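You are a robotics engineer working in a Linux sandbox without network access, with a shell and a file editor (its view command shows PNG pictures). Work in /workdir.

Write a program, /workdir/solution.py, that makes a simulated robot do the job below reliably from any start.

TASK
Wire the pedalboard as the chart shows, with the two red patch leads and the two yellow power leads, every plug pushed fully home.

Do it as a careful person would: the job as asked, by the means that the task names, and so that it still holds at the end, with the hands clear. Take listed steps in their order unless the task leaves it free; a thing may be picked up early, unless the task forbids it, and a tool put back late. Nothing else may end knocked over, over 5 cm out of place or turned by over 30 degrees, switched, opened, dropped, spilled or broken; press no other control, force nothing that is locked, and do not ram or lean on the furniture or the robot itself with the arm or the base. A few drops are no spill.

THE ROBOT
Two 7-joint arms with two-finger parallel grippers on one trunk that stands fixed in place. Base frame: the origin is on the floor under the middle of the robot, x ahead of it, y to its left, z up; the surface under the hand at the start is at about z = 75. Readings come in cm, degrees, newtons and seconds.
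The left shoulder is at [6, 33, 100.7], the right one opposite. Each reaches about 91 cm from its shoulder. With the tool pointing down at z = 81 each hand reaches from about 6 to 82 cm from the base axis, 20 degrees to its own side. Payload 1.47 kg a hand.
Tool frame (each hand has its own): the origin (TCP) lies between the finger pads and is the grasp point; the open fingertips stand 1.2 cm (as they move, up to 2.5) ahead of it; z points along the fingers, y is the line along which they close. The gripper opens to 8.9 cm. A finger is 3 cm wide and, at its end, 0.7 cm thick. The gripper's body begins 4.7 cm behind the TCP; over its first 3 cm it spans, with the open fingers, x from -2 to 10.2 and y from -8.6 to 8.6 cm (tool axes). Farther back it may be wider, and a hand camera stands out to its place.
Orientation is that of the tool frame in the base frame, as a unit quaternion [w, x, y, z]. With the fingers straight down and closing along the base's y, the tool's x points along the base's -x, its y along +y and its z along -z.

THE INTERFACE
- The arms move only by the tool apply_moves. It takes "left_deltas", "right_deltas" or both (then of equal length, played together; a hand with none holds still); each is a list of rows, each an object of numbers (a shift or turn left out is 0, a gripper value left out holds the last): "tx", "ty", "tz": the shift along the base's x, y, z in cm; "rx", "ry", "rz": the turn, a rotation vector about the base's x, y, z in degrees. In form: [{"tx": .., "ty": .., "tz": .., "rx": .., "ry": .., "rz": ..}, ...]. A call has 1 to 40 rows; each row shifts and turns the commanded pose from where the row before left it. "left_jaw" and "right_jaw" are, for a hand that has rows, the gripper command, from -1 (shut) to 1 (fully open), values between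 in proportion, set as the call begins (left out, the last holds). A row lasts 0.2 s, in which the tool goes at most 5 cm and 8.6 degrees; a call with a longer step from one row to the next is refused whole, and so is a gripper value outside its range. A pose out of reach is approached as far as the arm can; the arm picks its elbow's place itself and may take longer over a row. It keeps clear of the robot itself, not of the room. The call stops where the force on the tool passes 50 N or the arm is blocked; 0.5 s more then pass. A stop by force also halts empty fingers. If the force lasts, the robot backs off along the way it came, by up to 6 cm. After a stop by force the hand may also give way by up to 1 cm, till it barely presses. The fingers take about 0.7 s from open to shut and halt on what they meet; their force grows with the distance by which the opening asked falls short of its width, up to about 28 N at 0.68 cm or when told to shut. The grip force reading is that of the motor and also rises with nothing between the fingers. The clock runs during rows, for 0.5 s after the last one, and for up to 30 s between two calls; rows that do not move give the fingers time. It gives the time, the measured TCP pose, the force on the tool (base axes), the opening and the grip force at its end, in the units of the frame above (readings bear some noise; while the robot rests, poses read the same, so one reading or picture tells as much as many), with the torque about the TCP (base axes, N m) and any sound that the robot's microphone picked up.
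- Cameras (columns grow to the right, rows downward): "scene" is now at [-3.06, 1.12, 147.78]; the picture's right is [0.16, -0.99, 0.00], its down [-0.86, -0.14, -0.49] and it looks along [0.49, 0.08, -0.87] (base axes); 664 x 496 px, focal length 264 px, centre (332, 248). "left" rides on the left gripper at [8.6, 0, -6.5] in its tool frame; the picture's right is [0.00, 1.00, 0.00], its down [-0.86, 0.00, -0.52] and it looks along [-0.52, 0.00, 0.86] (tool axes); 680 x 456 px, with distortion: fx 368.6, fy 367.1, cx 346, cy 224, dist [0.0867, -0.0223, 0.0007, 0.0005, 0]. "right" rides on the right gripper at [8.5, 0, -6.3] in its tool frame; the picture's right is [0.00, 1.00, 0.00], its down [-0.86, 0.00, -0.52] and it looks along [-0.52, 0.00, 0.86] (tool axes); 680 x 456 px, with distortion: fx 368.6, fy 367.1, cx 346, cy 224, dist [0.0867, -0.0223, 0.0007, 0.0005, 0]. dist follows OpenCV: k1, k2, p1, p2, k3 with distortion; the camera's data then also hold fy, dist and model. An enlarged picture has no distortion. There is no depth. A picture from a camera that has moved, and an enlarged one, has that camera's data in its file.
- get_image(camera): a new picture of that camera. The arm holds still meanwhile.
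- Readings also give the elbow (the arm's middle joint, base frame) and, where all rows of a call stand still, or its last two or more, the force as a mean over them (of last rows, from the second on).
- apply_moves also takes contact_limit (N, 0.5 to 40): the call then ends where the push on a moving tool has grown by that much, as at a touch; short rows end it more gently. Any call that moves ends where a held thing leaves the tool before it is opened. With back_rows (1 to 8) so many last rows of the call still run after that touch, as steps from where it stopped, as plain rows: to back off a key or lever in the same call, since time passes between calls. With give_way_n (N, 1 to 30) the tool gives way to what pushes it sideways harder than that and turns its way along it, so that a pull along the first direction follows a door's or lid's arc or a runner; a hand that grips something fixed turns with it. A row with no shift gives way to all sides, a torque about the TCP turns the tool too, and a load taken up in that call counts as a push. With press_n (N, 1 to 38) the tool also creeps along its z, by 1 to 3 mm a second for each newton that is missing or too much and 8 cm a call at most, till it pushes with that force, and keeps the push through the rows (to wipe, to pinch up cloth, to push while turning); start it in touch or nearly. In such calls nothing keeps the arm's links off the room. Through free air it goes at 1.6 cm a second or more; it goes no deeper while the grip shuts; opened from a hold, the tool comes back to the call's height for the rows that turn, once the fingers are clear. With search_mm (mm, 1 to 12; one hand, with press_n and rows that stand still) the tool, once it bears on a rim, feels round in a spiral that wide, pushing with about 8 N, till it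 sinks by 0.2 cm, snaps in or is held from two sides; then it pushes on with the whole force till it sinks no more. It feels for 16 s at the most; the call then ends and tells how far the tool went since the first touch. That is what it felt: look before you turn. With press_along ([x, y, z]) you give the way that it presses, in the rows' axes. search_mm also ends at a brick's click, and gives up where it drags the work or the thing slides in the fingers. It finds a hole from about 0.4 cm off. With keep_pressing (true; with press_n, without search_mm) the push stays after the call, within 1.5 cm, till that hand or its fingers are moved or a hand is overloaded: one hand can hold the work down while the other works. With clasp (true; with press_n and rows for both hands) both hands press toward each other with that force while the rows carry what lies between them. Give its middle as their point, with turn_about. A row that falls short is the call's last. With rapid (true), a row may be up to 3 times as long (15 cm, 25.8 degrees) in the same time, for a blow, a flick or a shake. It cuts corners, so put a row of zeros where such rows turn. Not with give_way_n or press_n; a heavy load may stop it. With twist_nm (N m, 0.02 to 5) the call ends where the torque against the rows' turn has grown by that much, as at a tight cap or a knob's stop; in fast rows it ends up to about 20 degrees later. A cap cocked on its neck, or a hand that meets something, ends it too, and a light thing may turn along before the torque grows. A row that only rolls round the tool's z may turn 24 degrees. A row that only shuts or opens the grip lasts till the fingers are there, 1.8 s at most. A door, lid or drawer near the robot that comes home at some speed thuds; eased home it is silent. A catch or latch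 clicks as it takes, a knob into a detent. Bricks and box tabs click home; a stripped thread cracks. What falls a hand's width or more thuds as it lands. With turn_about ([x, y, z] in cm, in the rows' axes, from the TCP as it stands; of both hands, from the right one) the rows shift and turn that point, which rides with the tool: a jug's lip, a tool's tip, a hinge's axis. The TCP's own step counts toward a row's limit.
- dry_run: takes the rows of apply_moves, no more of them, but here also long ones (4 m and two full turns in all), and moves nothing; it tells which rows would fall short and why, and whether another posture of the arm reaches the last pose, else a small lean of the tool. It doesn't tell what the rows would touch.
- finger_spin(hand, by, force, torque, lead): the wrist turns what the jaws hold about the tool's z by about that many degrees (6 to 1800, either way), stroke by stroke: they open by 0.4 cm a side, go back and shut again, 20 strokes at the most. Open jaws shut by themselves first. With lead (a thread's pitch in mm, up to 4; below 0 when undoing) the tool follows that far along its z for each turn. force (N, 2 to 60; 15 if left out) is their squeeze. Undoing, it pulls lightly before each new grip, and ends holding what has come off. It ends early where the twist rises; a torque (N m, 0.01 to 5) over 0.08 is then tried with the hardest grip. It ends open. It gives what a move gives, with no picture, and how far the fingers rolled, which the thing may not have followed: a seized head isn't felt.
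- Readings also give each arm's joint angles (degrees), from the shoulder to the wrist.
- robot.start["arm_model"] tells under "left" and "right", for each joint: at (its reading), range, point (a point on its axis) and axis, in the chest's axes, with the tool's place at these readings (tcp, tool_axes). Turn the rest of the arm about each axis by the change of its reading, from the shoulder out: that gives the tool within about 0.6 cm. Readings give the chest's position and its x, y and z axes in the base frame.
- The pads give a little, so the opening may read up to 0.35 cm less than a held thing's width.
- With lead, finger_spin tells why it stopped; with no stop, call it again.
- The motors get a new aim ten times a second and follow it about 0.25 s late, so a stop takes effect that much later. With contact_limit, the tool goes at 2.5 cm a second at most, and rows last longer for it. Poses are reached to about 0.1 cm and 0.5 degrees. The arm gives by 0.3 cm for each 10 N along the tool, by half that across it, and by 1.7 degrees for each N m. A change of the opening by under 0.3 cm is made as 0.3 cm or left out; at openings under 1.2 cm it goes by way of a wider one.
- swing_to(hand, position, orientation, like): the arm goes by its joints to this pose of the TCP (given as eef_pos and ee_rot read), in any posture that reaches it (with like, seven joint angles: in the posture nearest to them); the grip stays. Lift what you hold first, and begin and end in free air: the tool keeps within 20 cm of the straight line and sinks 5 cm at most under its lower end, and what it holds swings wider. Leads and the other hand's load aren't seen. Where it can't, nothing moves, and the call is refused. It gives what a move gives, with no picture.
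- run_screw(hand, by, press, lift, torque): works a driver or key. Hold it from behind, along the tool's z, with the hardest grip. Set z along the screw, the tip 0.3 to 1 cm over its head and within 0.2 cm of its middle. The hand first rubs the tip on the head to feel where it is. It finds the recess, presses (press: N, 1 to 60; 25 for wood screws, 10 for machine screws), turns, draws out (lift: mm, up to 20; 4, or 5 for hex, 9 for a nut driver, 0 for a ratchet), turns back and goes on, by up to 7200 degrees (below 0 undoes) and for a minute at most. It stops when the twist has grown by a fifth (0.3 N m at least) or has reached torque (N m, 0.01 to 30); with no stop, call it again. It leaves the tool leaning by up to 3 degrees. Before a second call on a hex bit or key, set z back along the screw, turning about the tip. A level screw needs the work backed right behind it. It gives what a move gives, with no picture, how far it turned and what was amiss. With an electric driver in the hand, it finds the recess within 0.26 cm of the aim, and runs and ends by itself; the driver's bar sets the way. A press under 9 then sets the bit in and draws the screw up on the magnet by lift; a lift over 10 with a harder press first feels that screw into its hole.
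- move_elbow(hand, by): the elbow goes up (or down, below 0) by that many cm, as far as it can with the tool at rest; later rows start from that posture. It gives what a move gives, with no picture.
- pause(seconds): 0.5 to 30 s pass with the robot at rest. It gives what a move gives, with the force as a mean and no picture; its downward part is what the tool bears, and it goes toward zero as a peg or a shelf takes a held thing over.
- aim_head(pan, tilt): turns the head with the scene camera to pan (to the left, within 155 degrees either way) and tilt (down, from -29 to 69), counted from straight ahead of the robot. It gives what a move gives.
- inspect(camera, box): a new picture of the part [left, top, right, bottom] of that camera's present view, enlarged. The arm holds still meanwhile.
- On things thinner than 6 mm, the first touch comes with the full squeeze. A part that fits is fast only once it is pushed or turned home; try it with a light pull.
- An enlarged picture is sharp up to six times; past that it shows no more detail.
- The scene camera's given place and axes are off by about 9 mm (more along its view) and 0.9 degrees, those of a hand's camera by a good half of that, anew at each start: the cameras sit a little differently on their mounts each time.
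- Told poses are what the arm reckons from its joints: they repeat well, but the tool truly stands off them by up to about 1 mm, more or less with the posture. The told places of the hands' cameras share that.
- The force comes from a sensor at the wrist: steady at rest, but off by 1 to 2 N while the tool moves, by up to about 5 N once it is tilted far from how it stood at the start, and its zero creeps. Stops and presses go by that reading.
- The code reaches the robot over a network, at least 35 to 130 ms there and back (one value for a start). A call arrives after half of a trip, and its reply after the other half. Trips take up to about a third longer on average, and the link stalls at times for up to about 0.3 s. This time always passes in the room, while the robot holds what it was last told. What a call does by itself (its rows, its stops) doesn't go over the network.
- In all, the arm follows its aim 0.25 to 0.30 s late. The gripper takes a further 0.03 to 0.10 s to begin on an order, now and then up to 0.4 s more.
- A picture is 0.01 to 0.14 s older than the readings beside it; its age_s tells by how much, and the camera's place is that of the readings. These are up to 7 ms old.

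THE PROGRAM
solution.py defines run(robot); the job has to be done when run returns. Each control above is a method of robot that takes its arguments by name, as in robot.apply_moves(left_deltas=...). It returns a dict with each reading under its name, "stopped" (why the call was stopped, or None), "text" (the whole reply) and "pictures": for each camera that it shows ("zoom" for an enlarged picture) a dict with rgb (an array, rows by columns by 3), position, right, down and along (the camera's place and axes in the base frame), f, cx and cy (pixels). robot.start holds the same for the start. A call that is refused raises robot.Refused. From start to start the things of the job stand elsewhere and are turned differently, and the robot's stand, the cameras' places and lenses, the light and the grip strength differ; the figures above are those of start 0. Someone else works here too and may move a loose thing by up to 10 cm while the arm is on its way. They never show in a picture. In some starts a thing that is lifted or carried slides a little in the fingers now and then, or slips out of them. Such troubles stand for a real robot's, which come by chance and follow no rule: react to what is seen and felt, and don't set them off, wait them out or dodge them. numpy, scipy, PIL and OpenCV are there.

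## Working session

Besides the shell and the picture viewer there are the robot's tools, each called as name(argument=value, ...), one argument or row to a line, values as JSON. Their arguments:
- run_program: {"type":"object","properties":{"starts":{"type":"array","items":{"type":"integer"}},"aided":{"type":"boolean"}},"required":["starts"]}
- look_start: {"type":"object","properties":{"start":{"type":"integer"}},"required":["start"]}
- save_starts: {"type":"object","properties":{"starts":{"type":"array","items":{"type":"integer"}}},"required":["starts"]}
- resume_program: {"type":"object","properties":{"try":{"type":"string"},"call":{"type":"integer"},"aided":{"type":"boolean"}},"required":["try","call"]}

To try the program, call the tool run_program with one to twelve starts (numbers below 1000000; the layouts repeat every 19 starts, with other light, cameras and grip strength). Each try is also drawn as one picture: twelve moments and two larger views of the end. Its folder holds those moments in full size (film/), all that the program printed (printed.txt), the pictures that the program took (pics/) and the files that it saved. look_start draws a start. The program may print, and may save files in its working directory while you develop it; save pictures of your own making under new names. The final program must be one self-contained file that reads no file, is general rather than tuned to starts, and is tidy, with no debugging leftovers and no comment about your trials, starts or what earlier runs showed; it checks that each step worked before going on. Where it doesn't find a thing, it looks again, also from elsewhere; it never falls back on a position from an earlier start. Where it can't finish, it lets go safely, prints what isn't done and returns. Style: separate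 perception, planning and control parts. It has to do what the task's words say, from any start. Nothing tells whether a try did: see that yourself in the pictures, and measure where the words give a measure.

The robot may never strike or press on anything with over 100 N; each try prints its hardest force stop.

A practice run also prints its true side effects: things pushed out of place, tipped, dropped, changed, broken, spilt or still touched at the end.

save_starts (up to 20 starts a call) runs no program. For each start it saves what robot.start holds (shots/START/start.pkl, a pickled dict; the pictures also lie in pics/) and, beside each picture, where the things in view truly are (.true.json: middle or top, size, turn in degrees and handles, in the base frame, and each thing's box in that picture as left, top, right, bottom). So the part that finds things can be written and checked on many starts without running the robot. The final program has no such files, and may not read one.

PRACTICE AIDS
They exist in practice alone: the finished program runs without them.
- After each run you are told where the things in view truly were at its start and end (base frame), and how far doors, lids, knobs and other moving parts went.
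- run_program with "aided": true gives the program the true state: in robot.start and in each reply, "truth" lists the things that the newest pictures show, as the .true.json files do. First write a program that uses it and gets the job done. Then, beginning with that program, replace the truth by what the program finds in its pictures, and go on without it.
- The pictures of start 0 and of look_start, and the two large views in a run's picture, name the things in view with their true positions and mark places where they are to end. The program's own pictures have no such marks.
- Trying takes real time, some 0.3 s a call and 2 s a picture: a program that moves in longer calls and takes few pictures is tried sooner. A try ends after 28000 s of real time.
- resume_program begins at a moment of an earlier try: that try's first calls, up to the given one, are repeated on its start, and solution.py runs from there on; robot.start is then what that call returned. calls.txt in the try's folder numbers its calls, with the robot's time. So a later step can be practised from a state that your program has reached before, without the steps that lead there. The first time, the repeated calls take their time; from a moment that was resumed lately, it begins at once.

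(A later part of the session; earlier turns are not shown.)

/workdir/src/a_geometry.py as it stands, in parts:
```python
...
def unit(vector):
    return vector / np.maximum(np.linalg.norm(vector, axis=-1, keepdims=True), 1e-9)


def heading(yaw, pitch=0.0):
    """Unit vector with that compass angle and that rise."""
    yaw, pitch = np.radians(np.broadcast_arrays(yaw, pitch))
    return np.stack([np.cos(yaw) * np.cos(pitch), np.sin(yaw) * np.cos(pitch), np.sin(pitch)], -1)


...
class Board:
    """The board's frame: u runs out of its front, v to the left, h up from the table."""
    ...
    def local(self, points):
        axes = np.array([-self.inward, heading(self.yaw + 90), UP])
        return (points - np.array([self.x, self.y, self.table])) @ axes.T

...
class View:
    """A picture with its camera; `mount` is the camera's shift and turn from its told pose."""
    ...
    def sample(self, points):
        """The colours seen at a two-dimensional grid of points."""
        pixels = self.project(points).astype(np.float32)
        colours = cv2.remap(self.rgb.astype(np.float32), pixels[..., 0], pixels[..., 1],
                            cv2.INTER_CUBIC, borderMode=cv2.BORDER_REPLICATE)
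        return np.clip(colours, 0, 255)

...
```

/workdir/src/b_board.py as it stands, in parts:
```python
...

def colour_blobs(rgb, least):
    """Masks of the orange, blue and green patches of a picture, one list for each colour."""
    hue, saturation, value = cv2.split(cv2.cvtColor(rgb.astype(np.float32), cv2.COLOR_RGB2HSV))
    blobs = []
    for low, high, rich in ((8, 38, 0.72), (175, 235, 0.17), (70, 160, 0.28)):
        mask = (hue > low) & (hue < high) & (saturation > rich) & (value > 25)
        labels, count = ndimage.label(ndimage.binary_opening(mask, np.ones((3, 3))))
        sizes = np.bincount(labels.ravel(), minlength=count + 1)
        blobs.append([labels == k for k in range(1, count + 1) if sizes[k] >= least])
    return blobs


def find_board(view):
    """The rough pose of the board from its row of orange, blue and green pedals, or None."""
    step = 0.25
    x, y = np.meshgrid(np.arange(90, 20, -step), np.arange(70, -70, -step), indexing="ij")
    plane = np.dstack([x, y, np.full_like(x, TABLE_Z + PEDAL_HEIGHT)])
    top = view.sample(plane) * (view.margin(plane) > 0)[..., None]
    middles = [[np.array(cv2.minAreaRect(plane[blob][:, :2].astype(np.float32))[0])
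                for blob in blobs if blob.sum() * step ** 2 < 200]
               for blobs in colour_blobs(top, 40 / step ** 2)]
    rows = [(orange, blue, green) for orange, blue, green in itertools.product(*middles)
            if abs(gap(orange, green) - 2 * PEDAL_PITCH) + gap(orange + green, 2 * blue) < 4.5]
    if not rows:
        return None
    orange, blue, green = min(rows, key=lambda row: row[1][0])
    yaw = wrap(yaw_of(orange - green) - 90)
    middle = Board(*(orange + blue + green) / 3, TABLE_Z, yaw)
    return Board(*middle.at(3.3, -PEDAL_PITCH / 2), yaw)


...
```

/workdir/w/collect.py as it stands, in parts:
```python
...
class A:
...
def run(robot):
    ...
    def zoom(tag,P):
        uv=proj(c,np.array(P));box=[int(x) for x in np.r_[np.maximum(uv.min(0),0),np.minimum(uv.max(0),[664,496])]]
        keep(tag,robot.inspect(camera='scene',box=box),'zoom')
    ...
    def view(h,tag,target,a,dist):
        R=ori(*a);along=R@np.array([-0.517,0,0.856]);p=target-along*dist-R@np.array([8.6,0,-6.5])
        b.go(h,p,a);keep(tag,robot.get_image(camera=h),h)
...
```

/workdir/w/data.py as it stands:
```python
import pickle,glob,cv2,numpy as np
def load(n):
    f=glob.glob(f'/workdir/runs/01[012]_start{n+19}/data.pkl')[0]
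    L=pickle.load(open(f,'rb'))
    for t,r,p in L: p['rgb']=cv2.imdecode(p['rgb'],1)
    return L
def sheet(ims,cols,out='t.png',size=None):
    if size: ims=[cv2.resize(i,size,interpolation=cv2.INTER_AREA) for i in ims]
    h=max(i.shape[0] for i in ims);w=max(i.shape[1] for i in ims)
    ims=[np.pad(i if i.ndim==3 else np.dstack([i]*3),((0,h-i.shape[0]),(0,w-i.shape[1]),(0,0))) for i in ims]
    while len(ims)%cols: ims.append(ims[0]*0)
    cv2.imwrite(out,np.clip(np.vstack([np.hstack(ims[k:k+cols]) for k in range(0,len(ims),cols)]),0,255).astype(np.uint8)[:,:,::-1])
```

```bash
cd /workdir/src; python3 - <<'E'
s=open('b_board.py').read()
a=s.index('def colour_blobs');b=s.index('def find_board')
s=s[:a]+'''def white_balanced(rgb):
    """The picture with its palest bright parts made neutral."""
    rgb = rgb.astype(np.float32)
    paleness = rgb.min(-1)
    white = np.median(rgb[paleness >= np.percentile(paleness, 96)], axis=0) + 1
    return rgb * (200 / white)


def colour_blobs(rgb, least):
    """Masks of the orange, blue and green patches of a picture, one list for each colour."""
    hue, saturation, value = cv2.split(cv2.cvtColor(white_balanced(rgb), cv2.COLOR_RGB2HSV))
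    blobs = []
    for low, high, rich in ((12, 40, 0.68), (185, 230, 0.33), (85, 160, 0.3)):
        mask = (hue > low) & (hue < high) & (saturation > rich) & (value > 45)
        labels, count = ndimage.label(ndimage.binary_opening(mask, np.ones((3, 3))))
        sizes = np.bincount(labels.ravel(), minlength=count + 1)
        blobs.append([labels == k for k in range(1, count + 1) if sizes[k] >= least])
    return blobs


'''+s[b:]
open('b_board.py','w').write(s)
E
cat > c_chart.py <<'E'
# ======================================================================================
# Perception: the chart
# ======================================================================================

def box_corners(mask, along):
    """Top left, top right, bottom right and bottom left corner of a box in a picture."""
    pixels = np.argwhere(mask)[:, ::-1].astype(float)
    right, down = pixels @ along, pixels @ np.array([-along[1], along[0]])
    return [pixels[np.argsort(a * right + b * down)[-4:]].mean(0)
            for a, b in ((-1, -1), (1, -1), (1, 1), (-1, 1))]


def flatten_chart(rgb):
    """The chart seen square on, 100 pixels from box to box, for each row of boxes in view."""
    flat_corners = np.array([(100 * k + x, y) for k in range(3)
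                             for x, y in ((6, 10), (94, 10), (94, 90), (6, 90))], float)
    blobs = [[(np.argwhere(blob).mean(0)[::-1], blob) for blob in group]
             for group in colour_blobs(rgb, 600)]
    for row in itertools.product(*blobs):
        orange, blue, green = (middle for middle, _ in row)
        if gap(orange + green, 2 * blue) < 0.15 * gap(orange, green):
            corners = np.concatenate([box_corners(blob, unit(green - orange)) for _, blob in row])
            to_flat, _ = cv2.findHomography(corners, flat_corners)
            if to_flat is not None:
                yield cv2.warpPerspective(white_balanced(rgb), to_flat, (420, 200))


E
cat > ../w/t7.py <<'E'
import sys,time; sys.path.insert(0,'/workdir/w')
from data import *
for f in ('a_geometry','b_board','c_chart'): exec(open(f'/workdir/src/{f}.py').read())
ims=[]
for n in range(19):
    L=load(n)
    b=find_board(View(L[0][2]));b2=find_board(View(pickle.load(open(f'../shots/{n}/start.pkl','rb'))['pictures']['scene']))
    fl=list(flatten_chart(L[1][2]['rgb']));print(n,len(fl),b is not None,b2 is not None,end='; ');ims+=fl[:1]
sheet(ims,4)
E
cd ../w; python3 t7.py
```

```text
0 2 True True; 1 2 True True; 2 2 True True; 3 2 True True; 4 2 True True; 5 2 True True; 6 2 True True; 7 2 True True; 8 2 True True; 9 2 True True; 10 2 True True; 11 2 True True; 12 2 True True; 13 2 True True; 14 2 True True; 15 2 True True; 16 2 True True; 17 2 True True; 18 2 True True; 
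```

View /workdir/w/t.png

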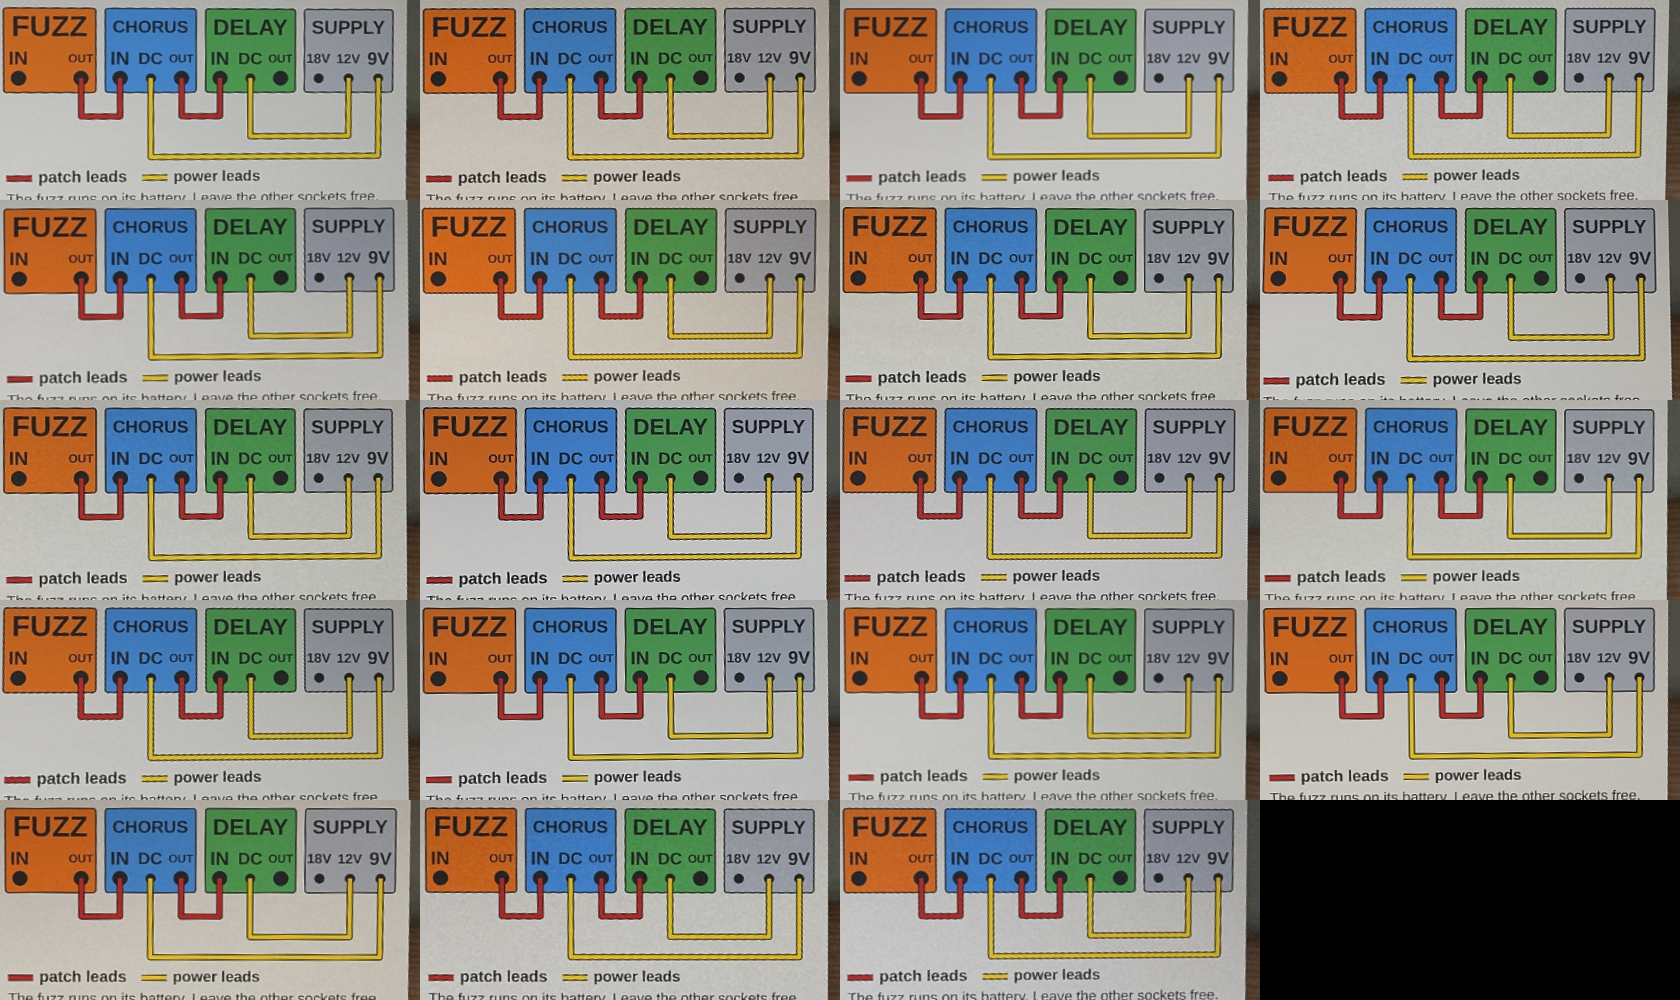

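```bash
cd /workdir/src; cat >> c_chart.py <<'E'
def drawn_links(flat):
    """The pairs of sockets that a wire of their kind's colour joins: down, across and up."""
    hue, saturation, value = cv2.split(cv2.cvtColor(flat, cv2.COLOR_RGB2HSV))
    inked = (saturation > 0.45) & (value > 60)
    wires = {JACK: inked & ((hue < 12) | (hue > 340)), POWER: inked & (hue > 38) & (hue < 68)}
    columns = {name: round(200 - place * 100 / PEDAL_PITCH) for name, (place, _) in SOCKETS.items()}
    top = 98

    def unbroken(run):
        return ndimage.maximum_filter1d(run, 11).all() and run.mean() > 0.75

    links = []
    for a, b in itertools.combinations(SOCKETS, 2):
        kind = SOCKETS[a][1]
        if kind is SOCKETS[b][1]:
            wire = ndimage.maximum_filter(wires[kind], 3)
            drops = [wire[:, columns[name] - 6:columns[name] + 7].any(1) for name in (a, b)]
            if any(unbroken(wire[row, columns[a]:columns[b]])
                   and all(unbroken(drop[top:row]) for drop in drops) for row in range(108, 168)):
                links.append((a, b))
    return links


def read_chart(rgb):
    """The four pairs of sockets that the chart joins, or None where it can't be read."""
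    for flat in flatten_chart(rgb):
        links = drawn_links(flat)
        ends = {name for link in links for name in link}
        if len(links) == 4 and all(sum(SOCKETS[n][1] is kind for n in ends) == 4 for kind in KINDS):
            return links
    return None


E
cat > d_leads.py <<'E'
# ======================================================================================
# Perception: plugs and cables
# ======================================================================================

class TableMap:
    """The table as seen from above in some views, laid out on a grid in the board's frame.

    Its layers tell for each cell how surely it shows red cable, yellow cable, anything else that
    stands out from the top (`solid`), and whether the bare top lies there or round about (`top`).
    """

    def __init__(self, views, board, u_range, v_range, step):
        self.board, self.step = board, step
        self.corner = np.array([u_range[0], v_range[0]])
        u, v = np.arange(*u_range, step), np.arange(*v_range, step)
        self.points = board.at(u[:, None], v[None, :], 0.45)
        self.layers = {name: np.zeros(self.points.shape[:2], np.float32)
                       for name in ("red", "yellow", "solid", "top", "seen")}
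        best = np.full(self.points.shape[:2], 2.0)
        for view in views:
            margin = view.margin(self.points)
            better = margin > best
            if better.sum() > 100:
                best[better] = margin[better]
                for name, layer in self._classify(view.sample(self.points), margin > 0).items():
                    self.layers[name][better] = layer[better]

    def _classify(self, rgb, seen):
        small = cv2.resize(rgb, None, fx=self.step / 0.3, fy=self.step / 0.3,
                           interpolation=cv2.INTER_AREA)
        ground = cv2.resize(cv2.medianBlur(small.astype(np.uint8), 23), rgb.shape[1::-1])
        ground = ground.astype(np.float32)
        usual = np.median(rgb[seen], axis=0)
        floor = 0.12 * max(usual.mean(), 50)
        r, g, b = np.moveaxis(np.log(cv2.GaussianBlur(rgb, (0, 0), 0.6) + floor)
                              - np.log(ground + floor), -1, 0)
        red = np.clip((r - g - 0.3) / 0.3, 0, 1) * np.clip((r + 0.5) / 0.3, 0, 1)
        yellow = np.clip((g - b - 0.3) / 0.3, 0, 1) * np.clip((g + 0.3) / 0.3, 0, 1) * (1 - red)
        contrast = np.maximum(abs(r + g + b) / 3 / 0.42, (b - r) / 0.26)
        solid = np.clip(2 * contrast - 1, 0, 1) * (1 - np.maximum(red, yellow))
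        top = ground.mean(-1) > 0.45 * usual.mean()
        return {"red": red, "yellow": yellow, "solid": solid, "top": top, "seen": seen}

    def cells(self, points):
        return (self.board.local(points)[..., :2] - self.corner) / self.step

    def look_up(self, layer, points):
        """The values of a layer, given as an array or by name, at points; 0 off the map."""
        layer = self.layers[layer] if isinstance(layer, str) else layer
        return ndimage.map_coordinates(layer, np.moveaxis(self.cells(points), -1, 0), order=0)


E
cat > ../w/t8.py <<'E'
import sys,time; sys.path.insert(0,'/workdir/w')
from data import *
for f in ('a_geometry','b_board','c_chart','d_leads'): exec(open(f'/workdir/src/{f}.py').read())
C=pickle.load(open('cal19.pkl','rb'))
ims=[]
for n in range(19):
    L=load(n);l=read_chart(L[1][2]['rgb'])
    if n==0:l0=l;print(l)
    assert l==l0,n
    if n not in (1,3,4,5,8,12,13,17):continue
    b=Board(*C[n]['board']);V=[View(p,C[n]['scene']) for t,r,p in L if t=='tile']
    t0=time.time();m=TableMap(V,b,(-1.5,30),(-40,42),.08);print(time.time()-t0)
    l=m.layers
    im=np.dstack([l['red']+l['yellow'],l['yellow'],l['solid']])*215+l['top'][...,None]*40
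    ims.append(im[:,::-1])
sheet(ims,2)
E
cd ../w; python3 t8.py
```

```text
[('fuzz OUT', 'chorus IN'), ('chorus DC', 'supply 9V'), ('chorus OUT', 'delay IN'), ('delay DC', 'supply 12V')]
0.297513484954834
0.30701756477355957
0.3042263984680176
0.2830007076263428
0.2711617946624756
0.26448845863342285
0.26351308822631836
0.2745037078857422
```

View /workdir/w/t.png

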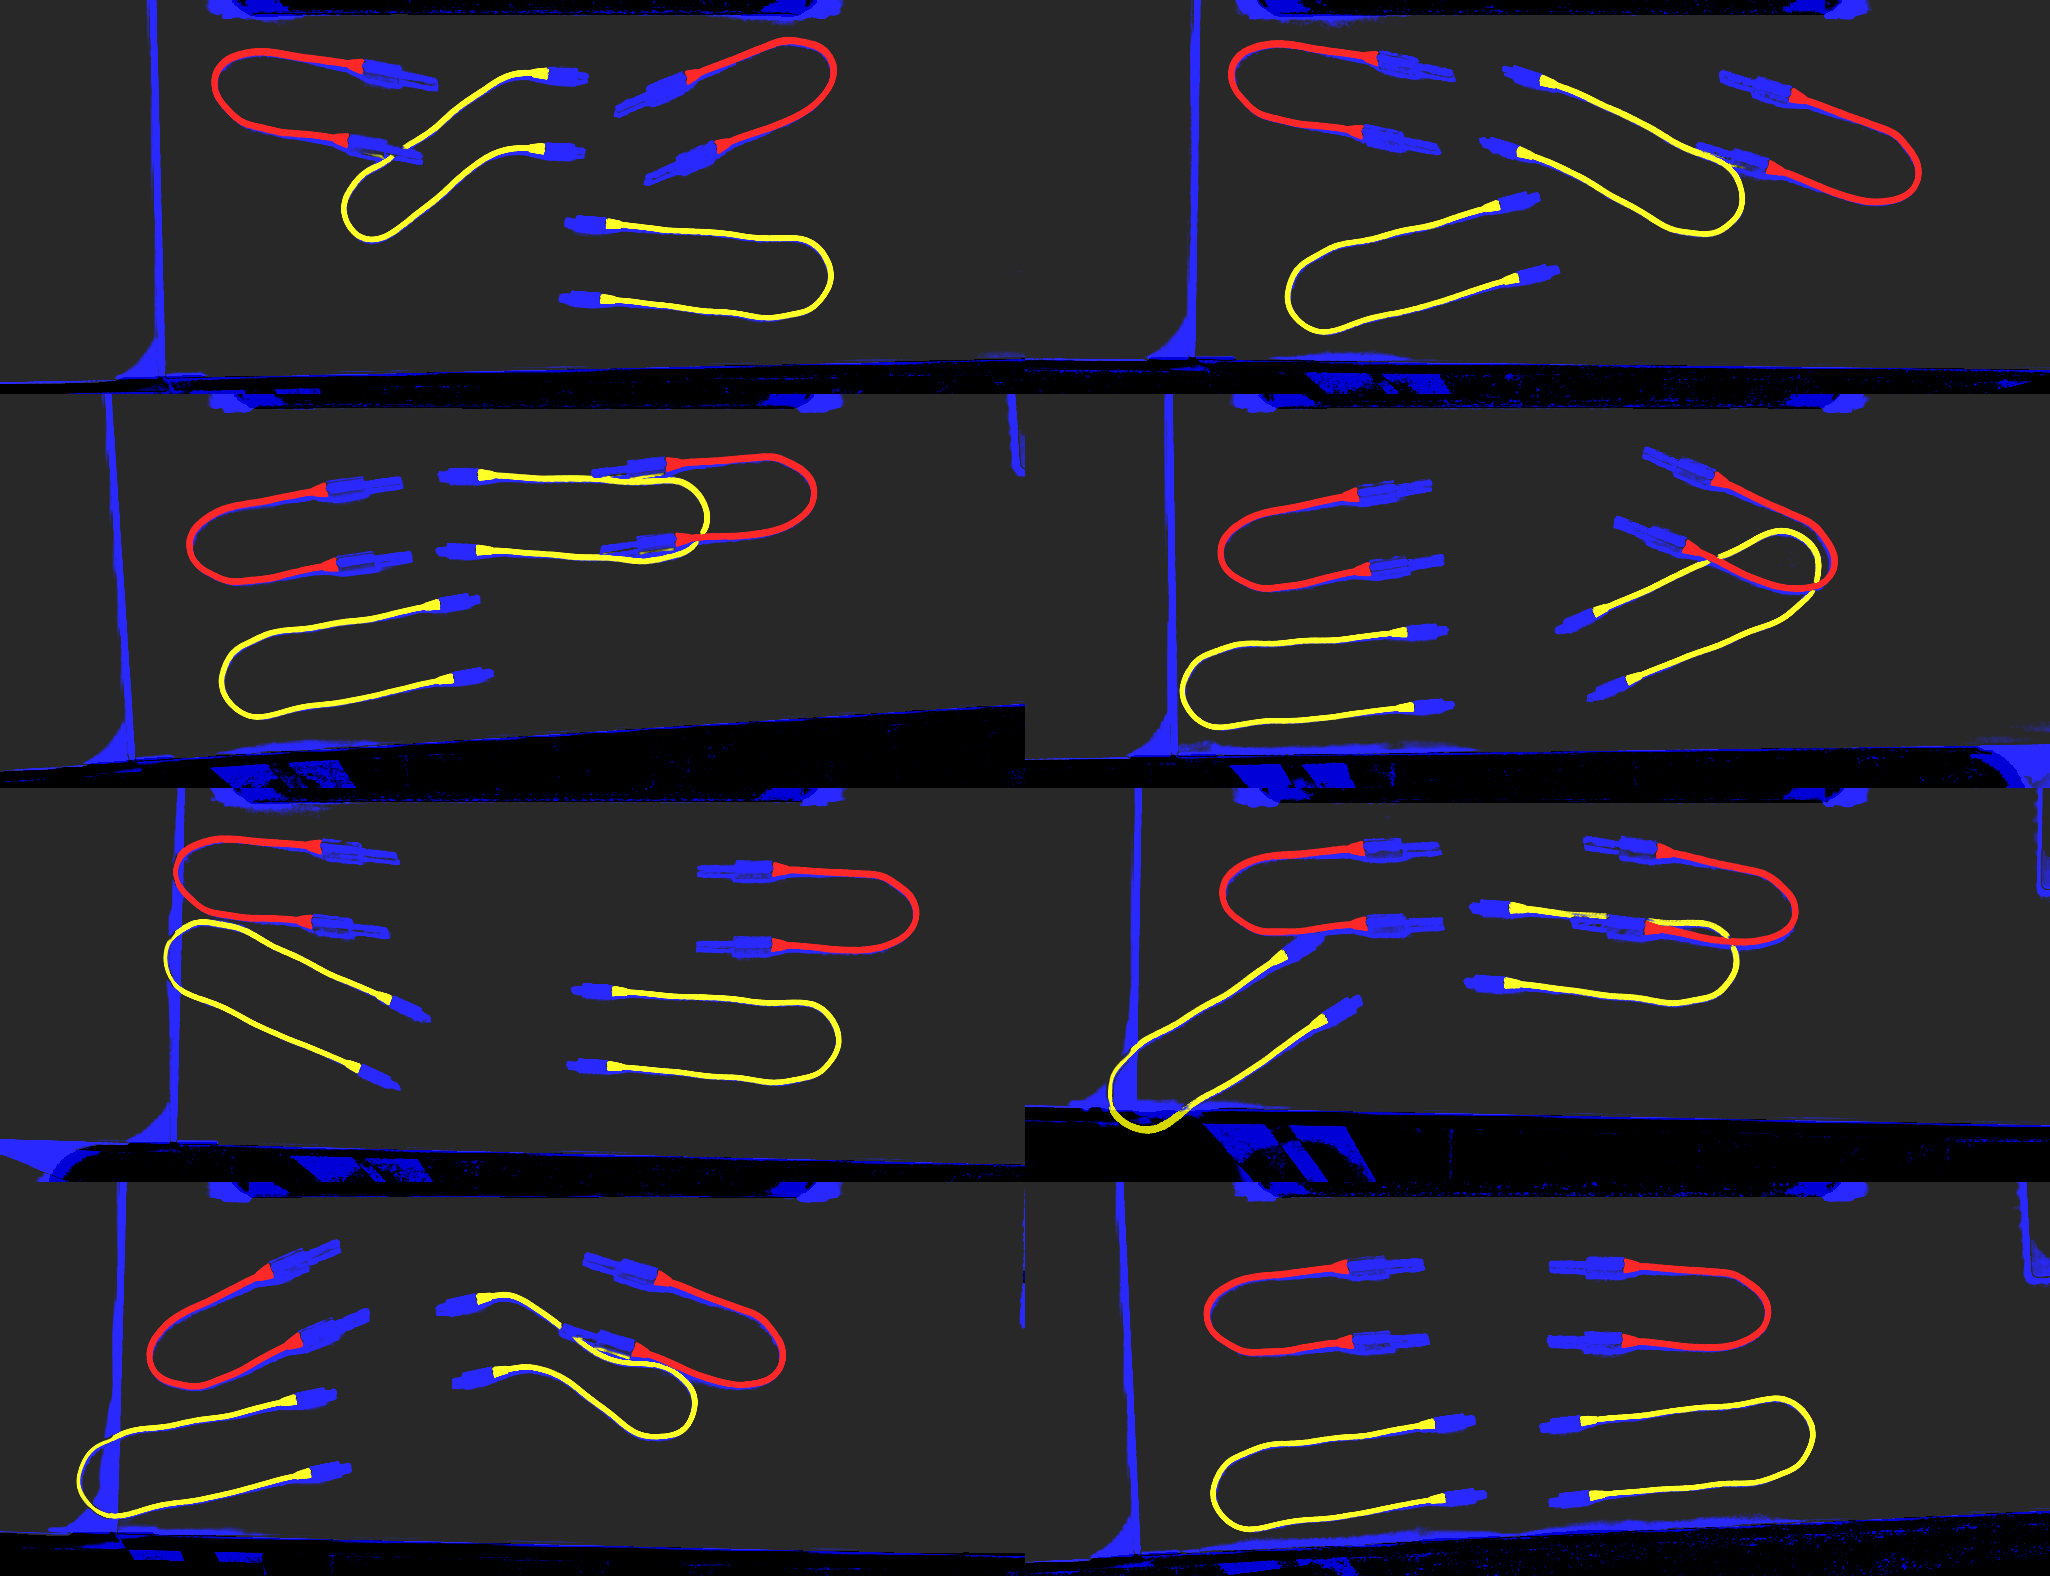

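```bash
cd /workdir/w; cat > t9.py <<'E'
import sys,time; sys.path.insert(0,'/workdir/w')
from data import *
for f in ('a_geometry','b_board','c_chart','d_leads'): exec(open(f'/workdir/src/{f}.py').read())
C=pickle.load(open('cal19.pkl','rb'))
ims=[]
for n in (0,3,7,12):
    L=load(n);T=L[0][1]['truth']
    for h in HANDS[1:]:
        P=[t for t in T if t['name'].endswith('plug') and (np.sin(np.radians(t['yaw']+90))<0)==(h=='left')]
        for t,p in zip(P,[p for tg,r,p in L if tg=='top_'+h]):
            v=View(p,C[n][h]);a=heading(t['yaw']+90);s=heading(t['yaw']+180)
            x=np.arange(-4.5,4.5,.018);y=np.arange(2,-2,-.018)
            im=np.clip(v.sample(np.array(t['centre'])+x[None,:,None]*a+y[:,None,None]*s)*1.3,0,255).astype(np.uint8)
            for k in range(-4,5): cv2.line(im,(int((k+4.5)/.018),0),(int((k+4.5)/.018),20),(255,255,255))
            ims.append(im)
sheet(ims,4)
E
python3 t9.py; ls ../runs/00[678]_start0/pics | grep -c zoom; ls ../runs/00[4678]_start0/pics/*zoom.png
```

```text
54
../runs/004_start0/pics/014_zoom.png
../runs/004_start0/pics/016_zoom.png
../runs/004_start0/pics/019_zoom.png
../runs/004_start0/pics/023_zoom.png
../runs/006_start0/pics/008_zoom.png
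../runs/006_start0/pics/011_zoom.png
../runs/006_start0/pics/013_zoom.png
../runs/006_start0/pics/016_zoom.png
../runs/006_start0/pics/028_zoom.png
../runs/006_start0/pics/031_zoom.png
../runs/006_start0/pics/036_zoom.png
../runs/006_start0/pics/042_zoom.png
../runs/006_start0/pics/058_zoom.png
../runs/006_start0/pics/061_zoom.png
../runs/006_start0/pics/066_zoom.png
../runs/006_start0/pics/069_zoom.png
../runs/007_start0/pics/008_zoom.png
../runs/007_start0/pics/056_zoom.png
../runs/007_start0/pics/092_zoom.png
../runs/007_start0/pics/094_zoom.png
../runs/007_start0/pics/099_zoom.png
../runs/007_start0/pics/106_zoom.png
../runs/007_start0/pics/155_zoom.png
../runs/007_start0/pics/189_zoom.png
../runs/007_start0/pics/191_zoom.png
../runs/007_start0/pics/196_zoom.png
../runs/007_start0/pics/217_zoom.png
../runs/008_start0/pics/026_zoom.png
../runs/008_start0/pics/032_zoom.png
../runs/008_start0/pics/058_zoom.png
../runs/008_start0/pics/064_zoom.png
```

View /workdir/w/t.png

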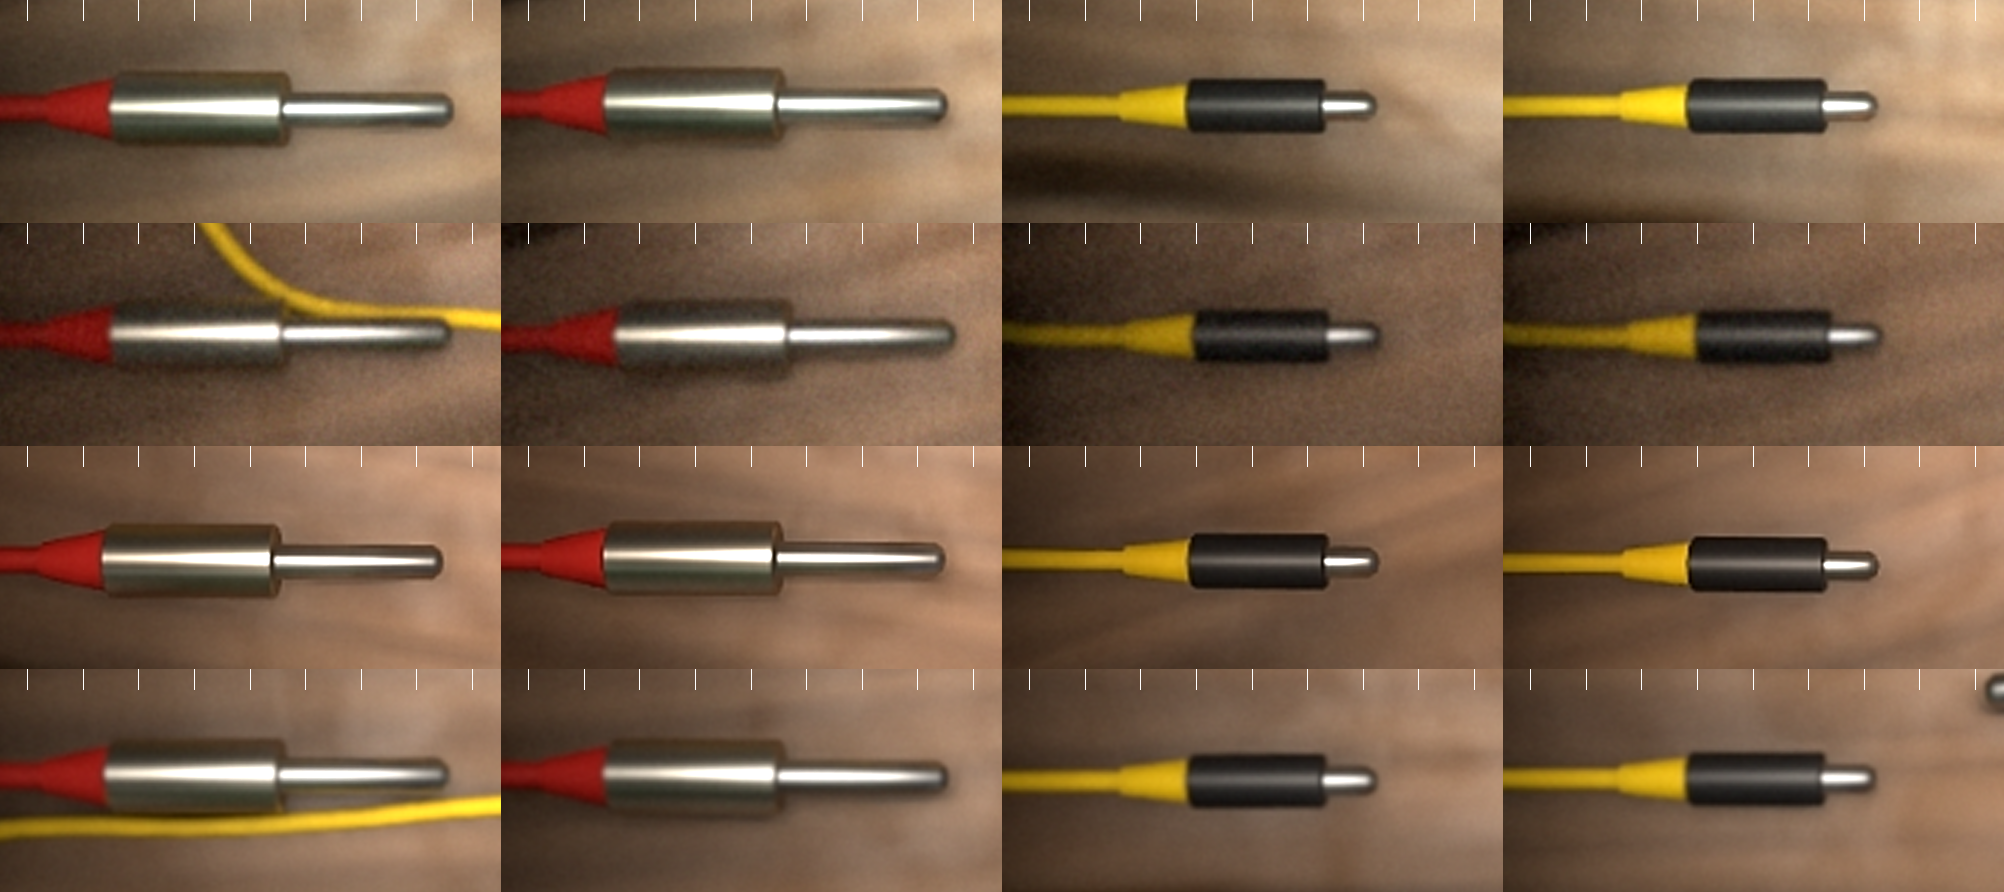

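```bash
cd /workdir; python3 - <<'E'
import json,glob,sys
sys.path.insert(0,'w')
from data import *
fs=[f for f in sorted(glob.glob('runs/00[4678]_start0/pics/*zoom.json')) if json.load(open(f))['position'][2]<120]
print([f[5:8]+f[-14:-10] for f in fs])
sheet([cv2.imread(f[:-4]+'png')[:,:,::-1] for f in fs[:12]],4,'w/t.png',size=(476,319))
E
```

```text
['006/069', '007/008', '007/106']
```

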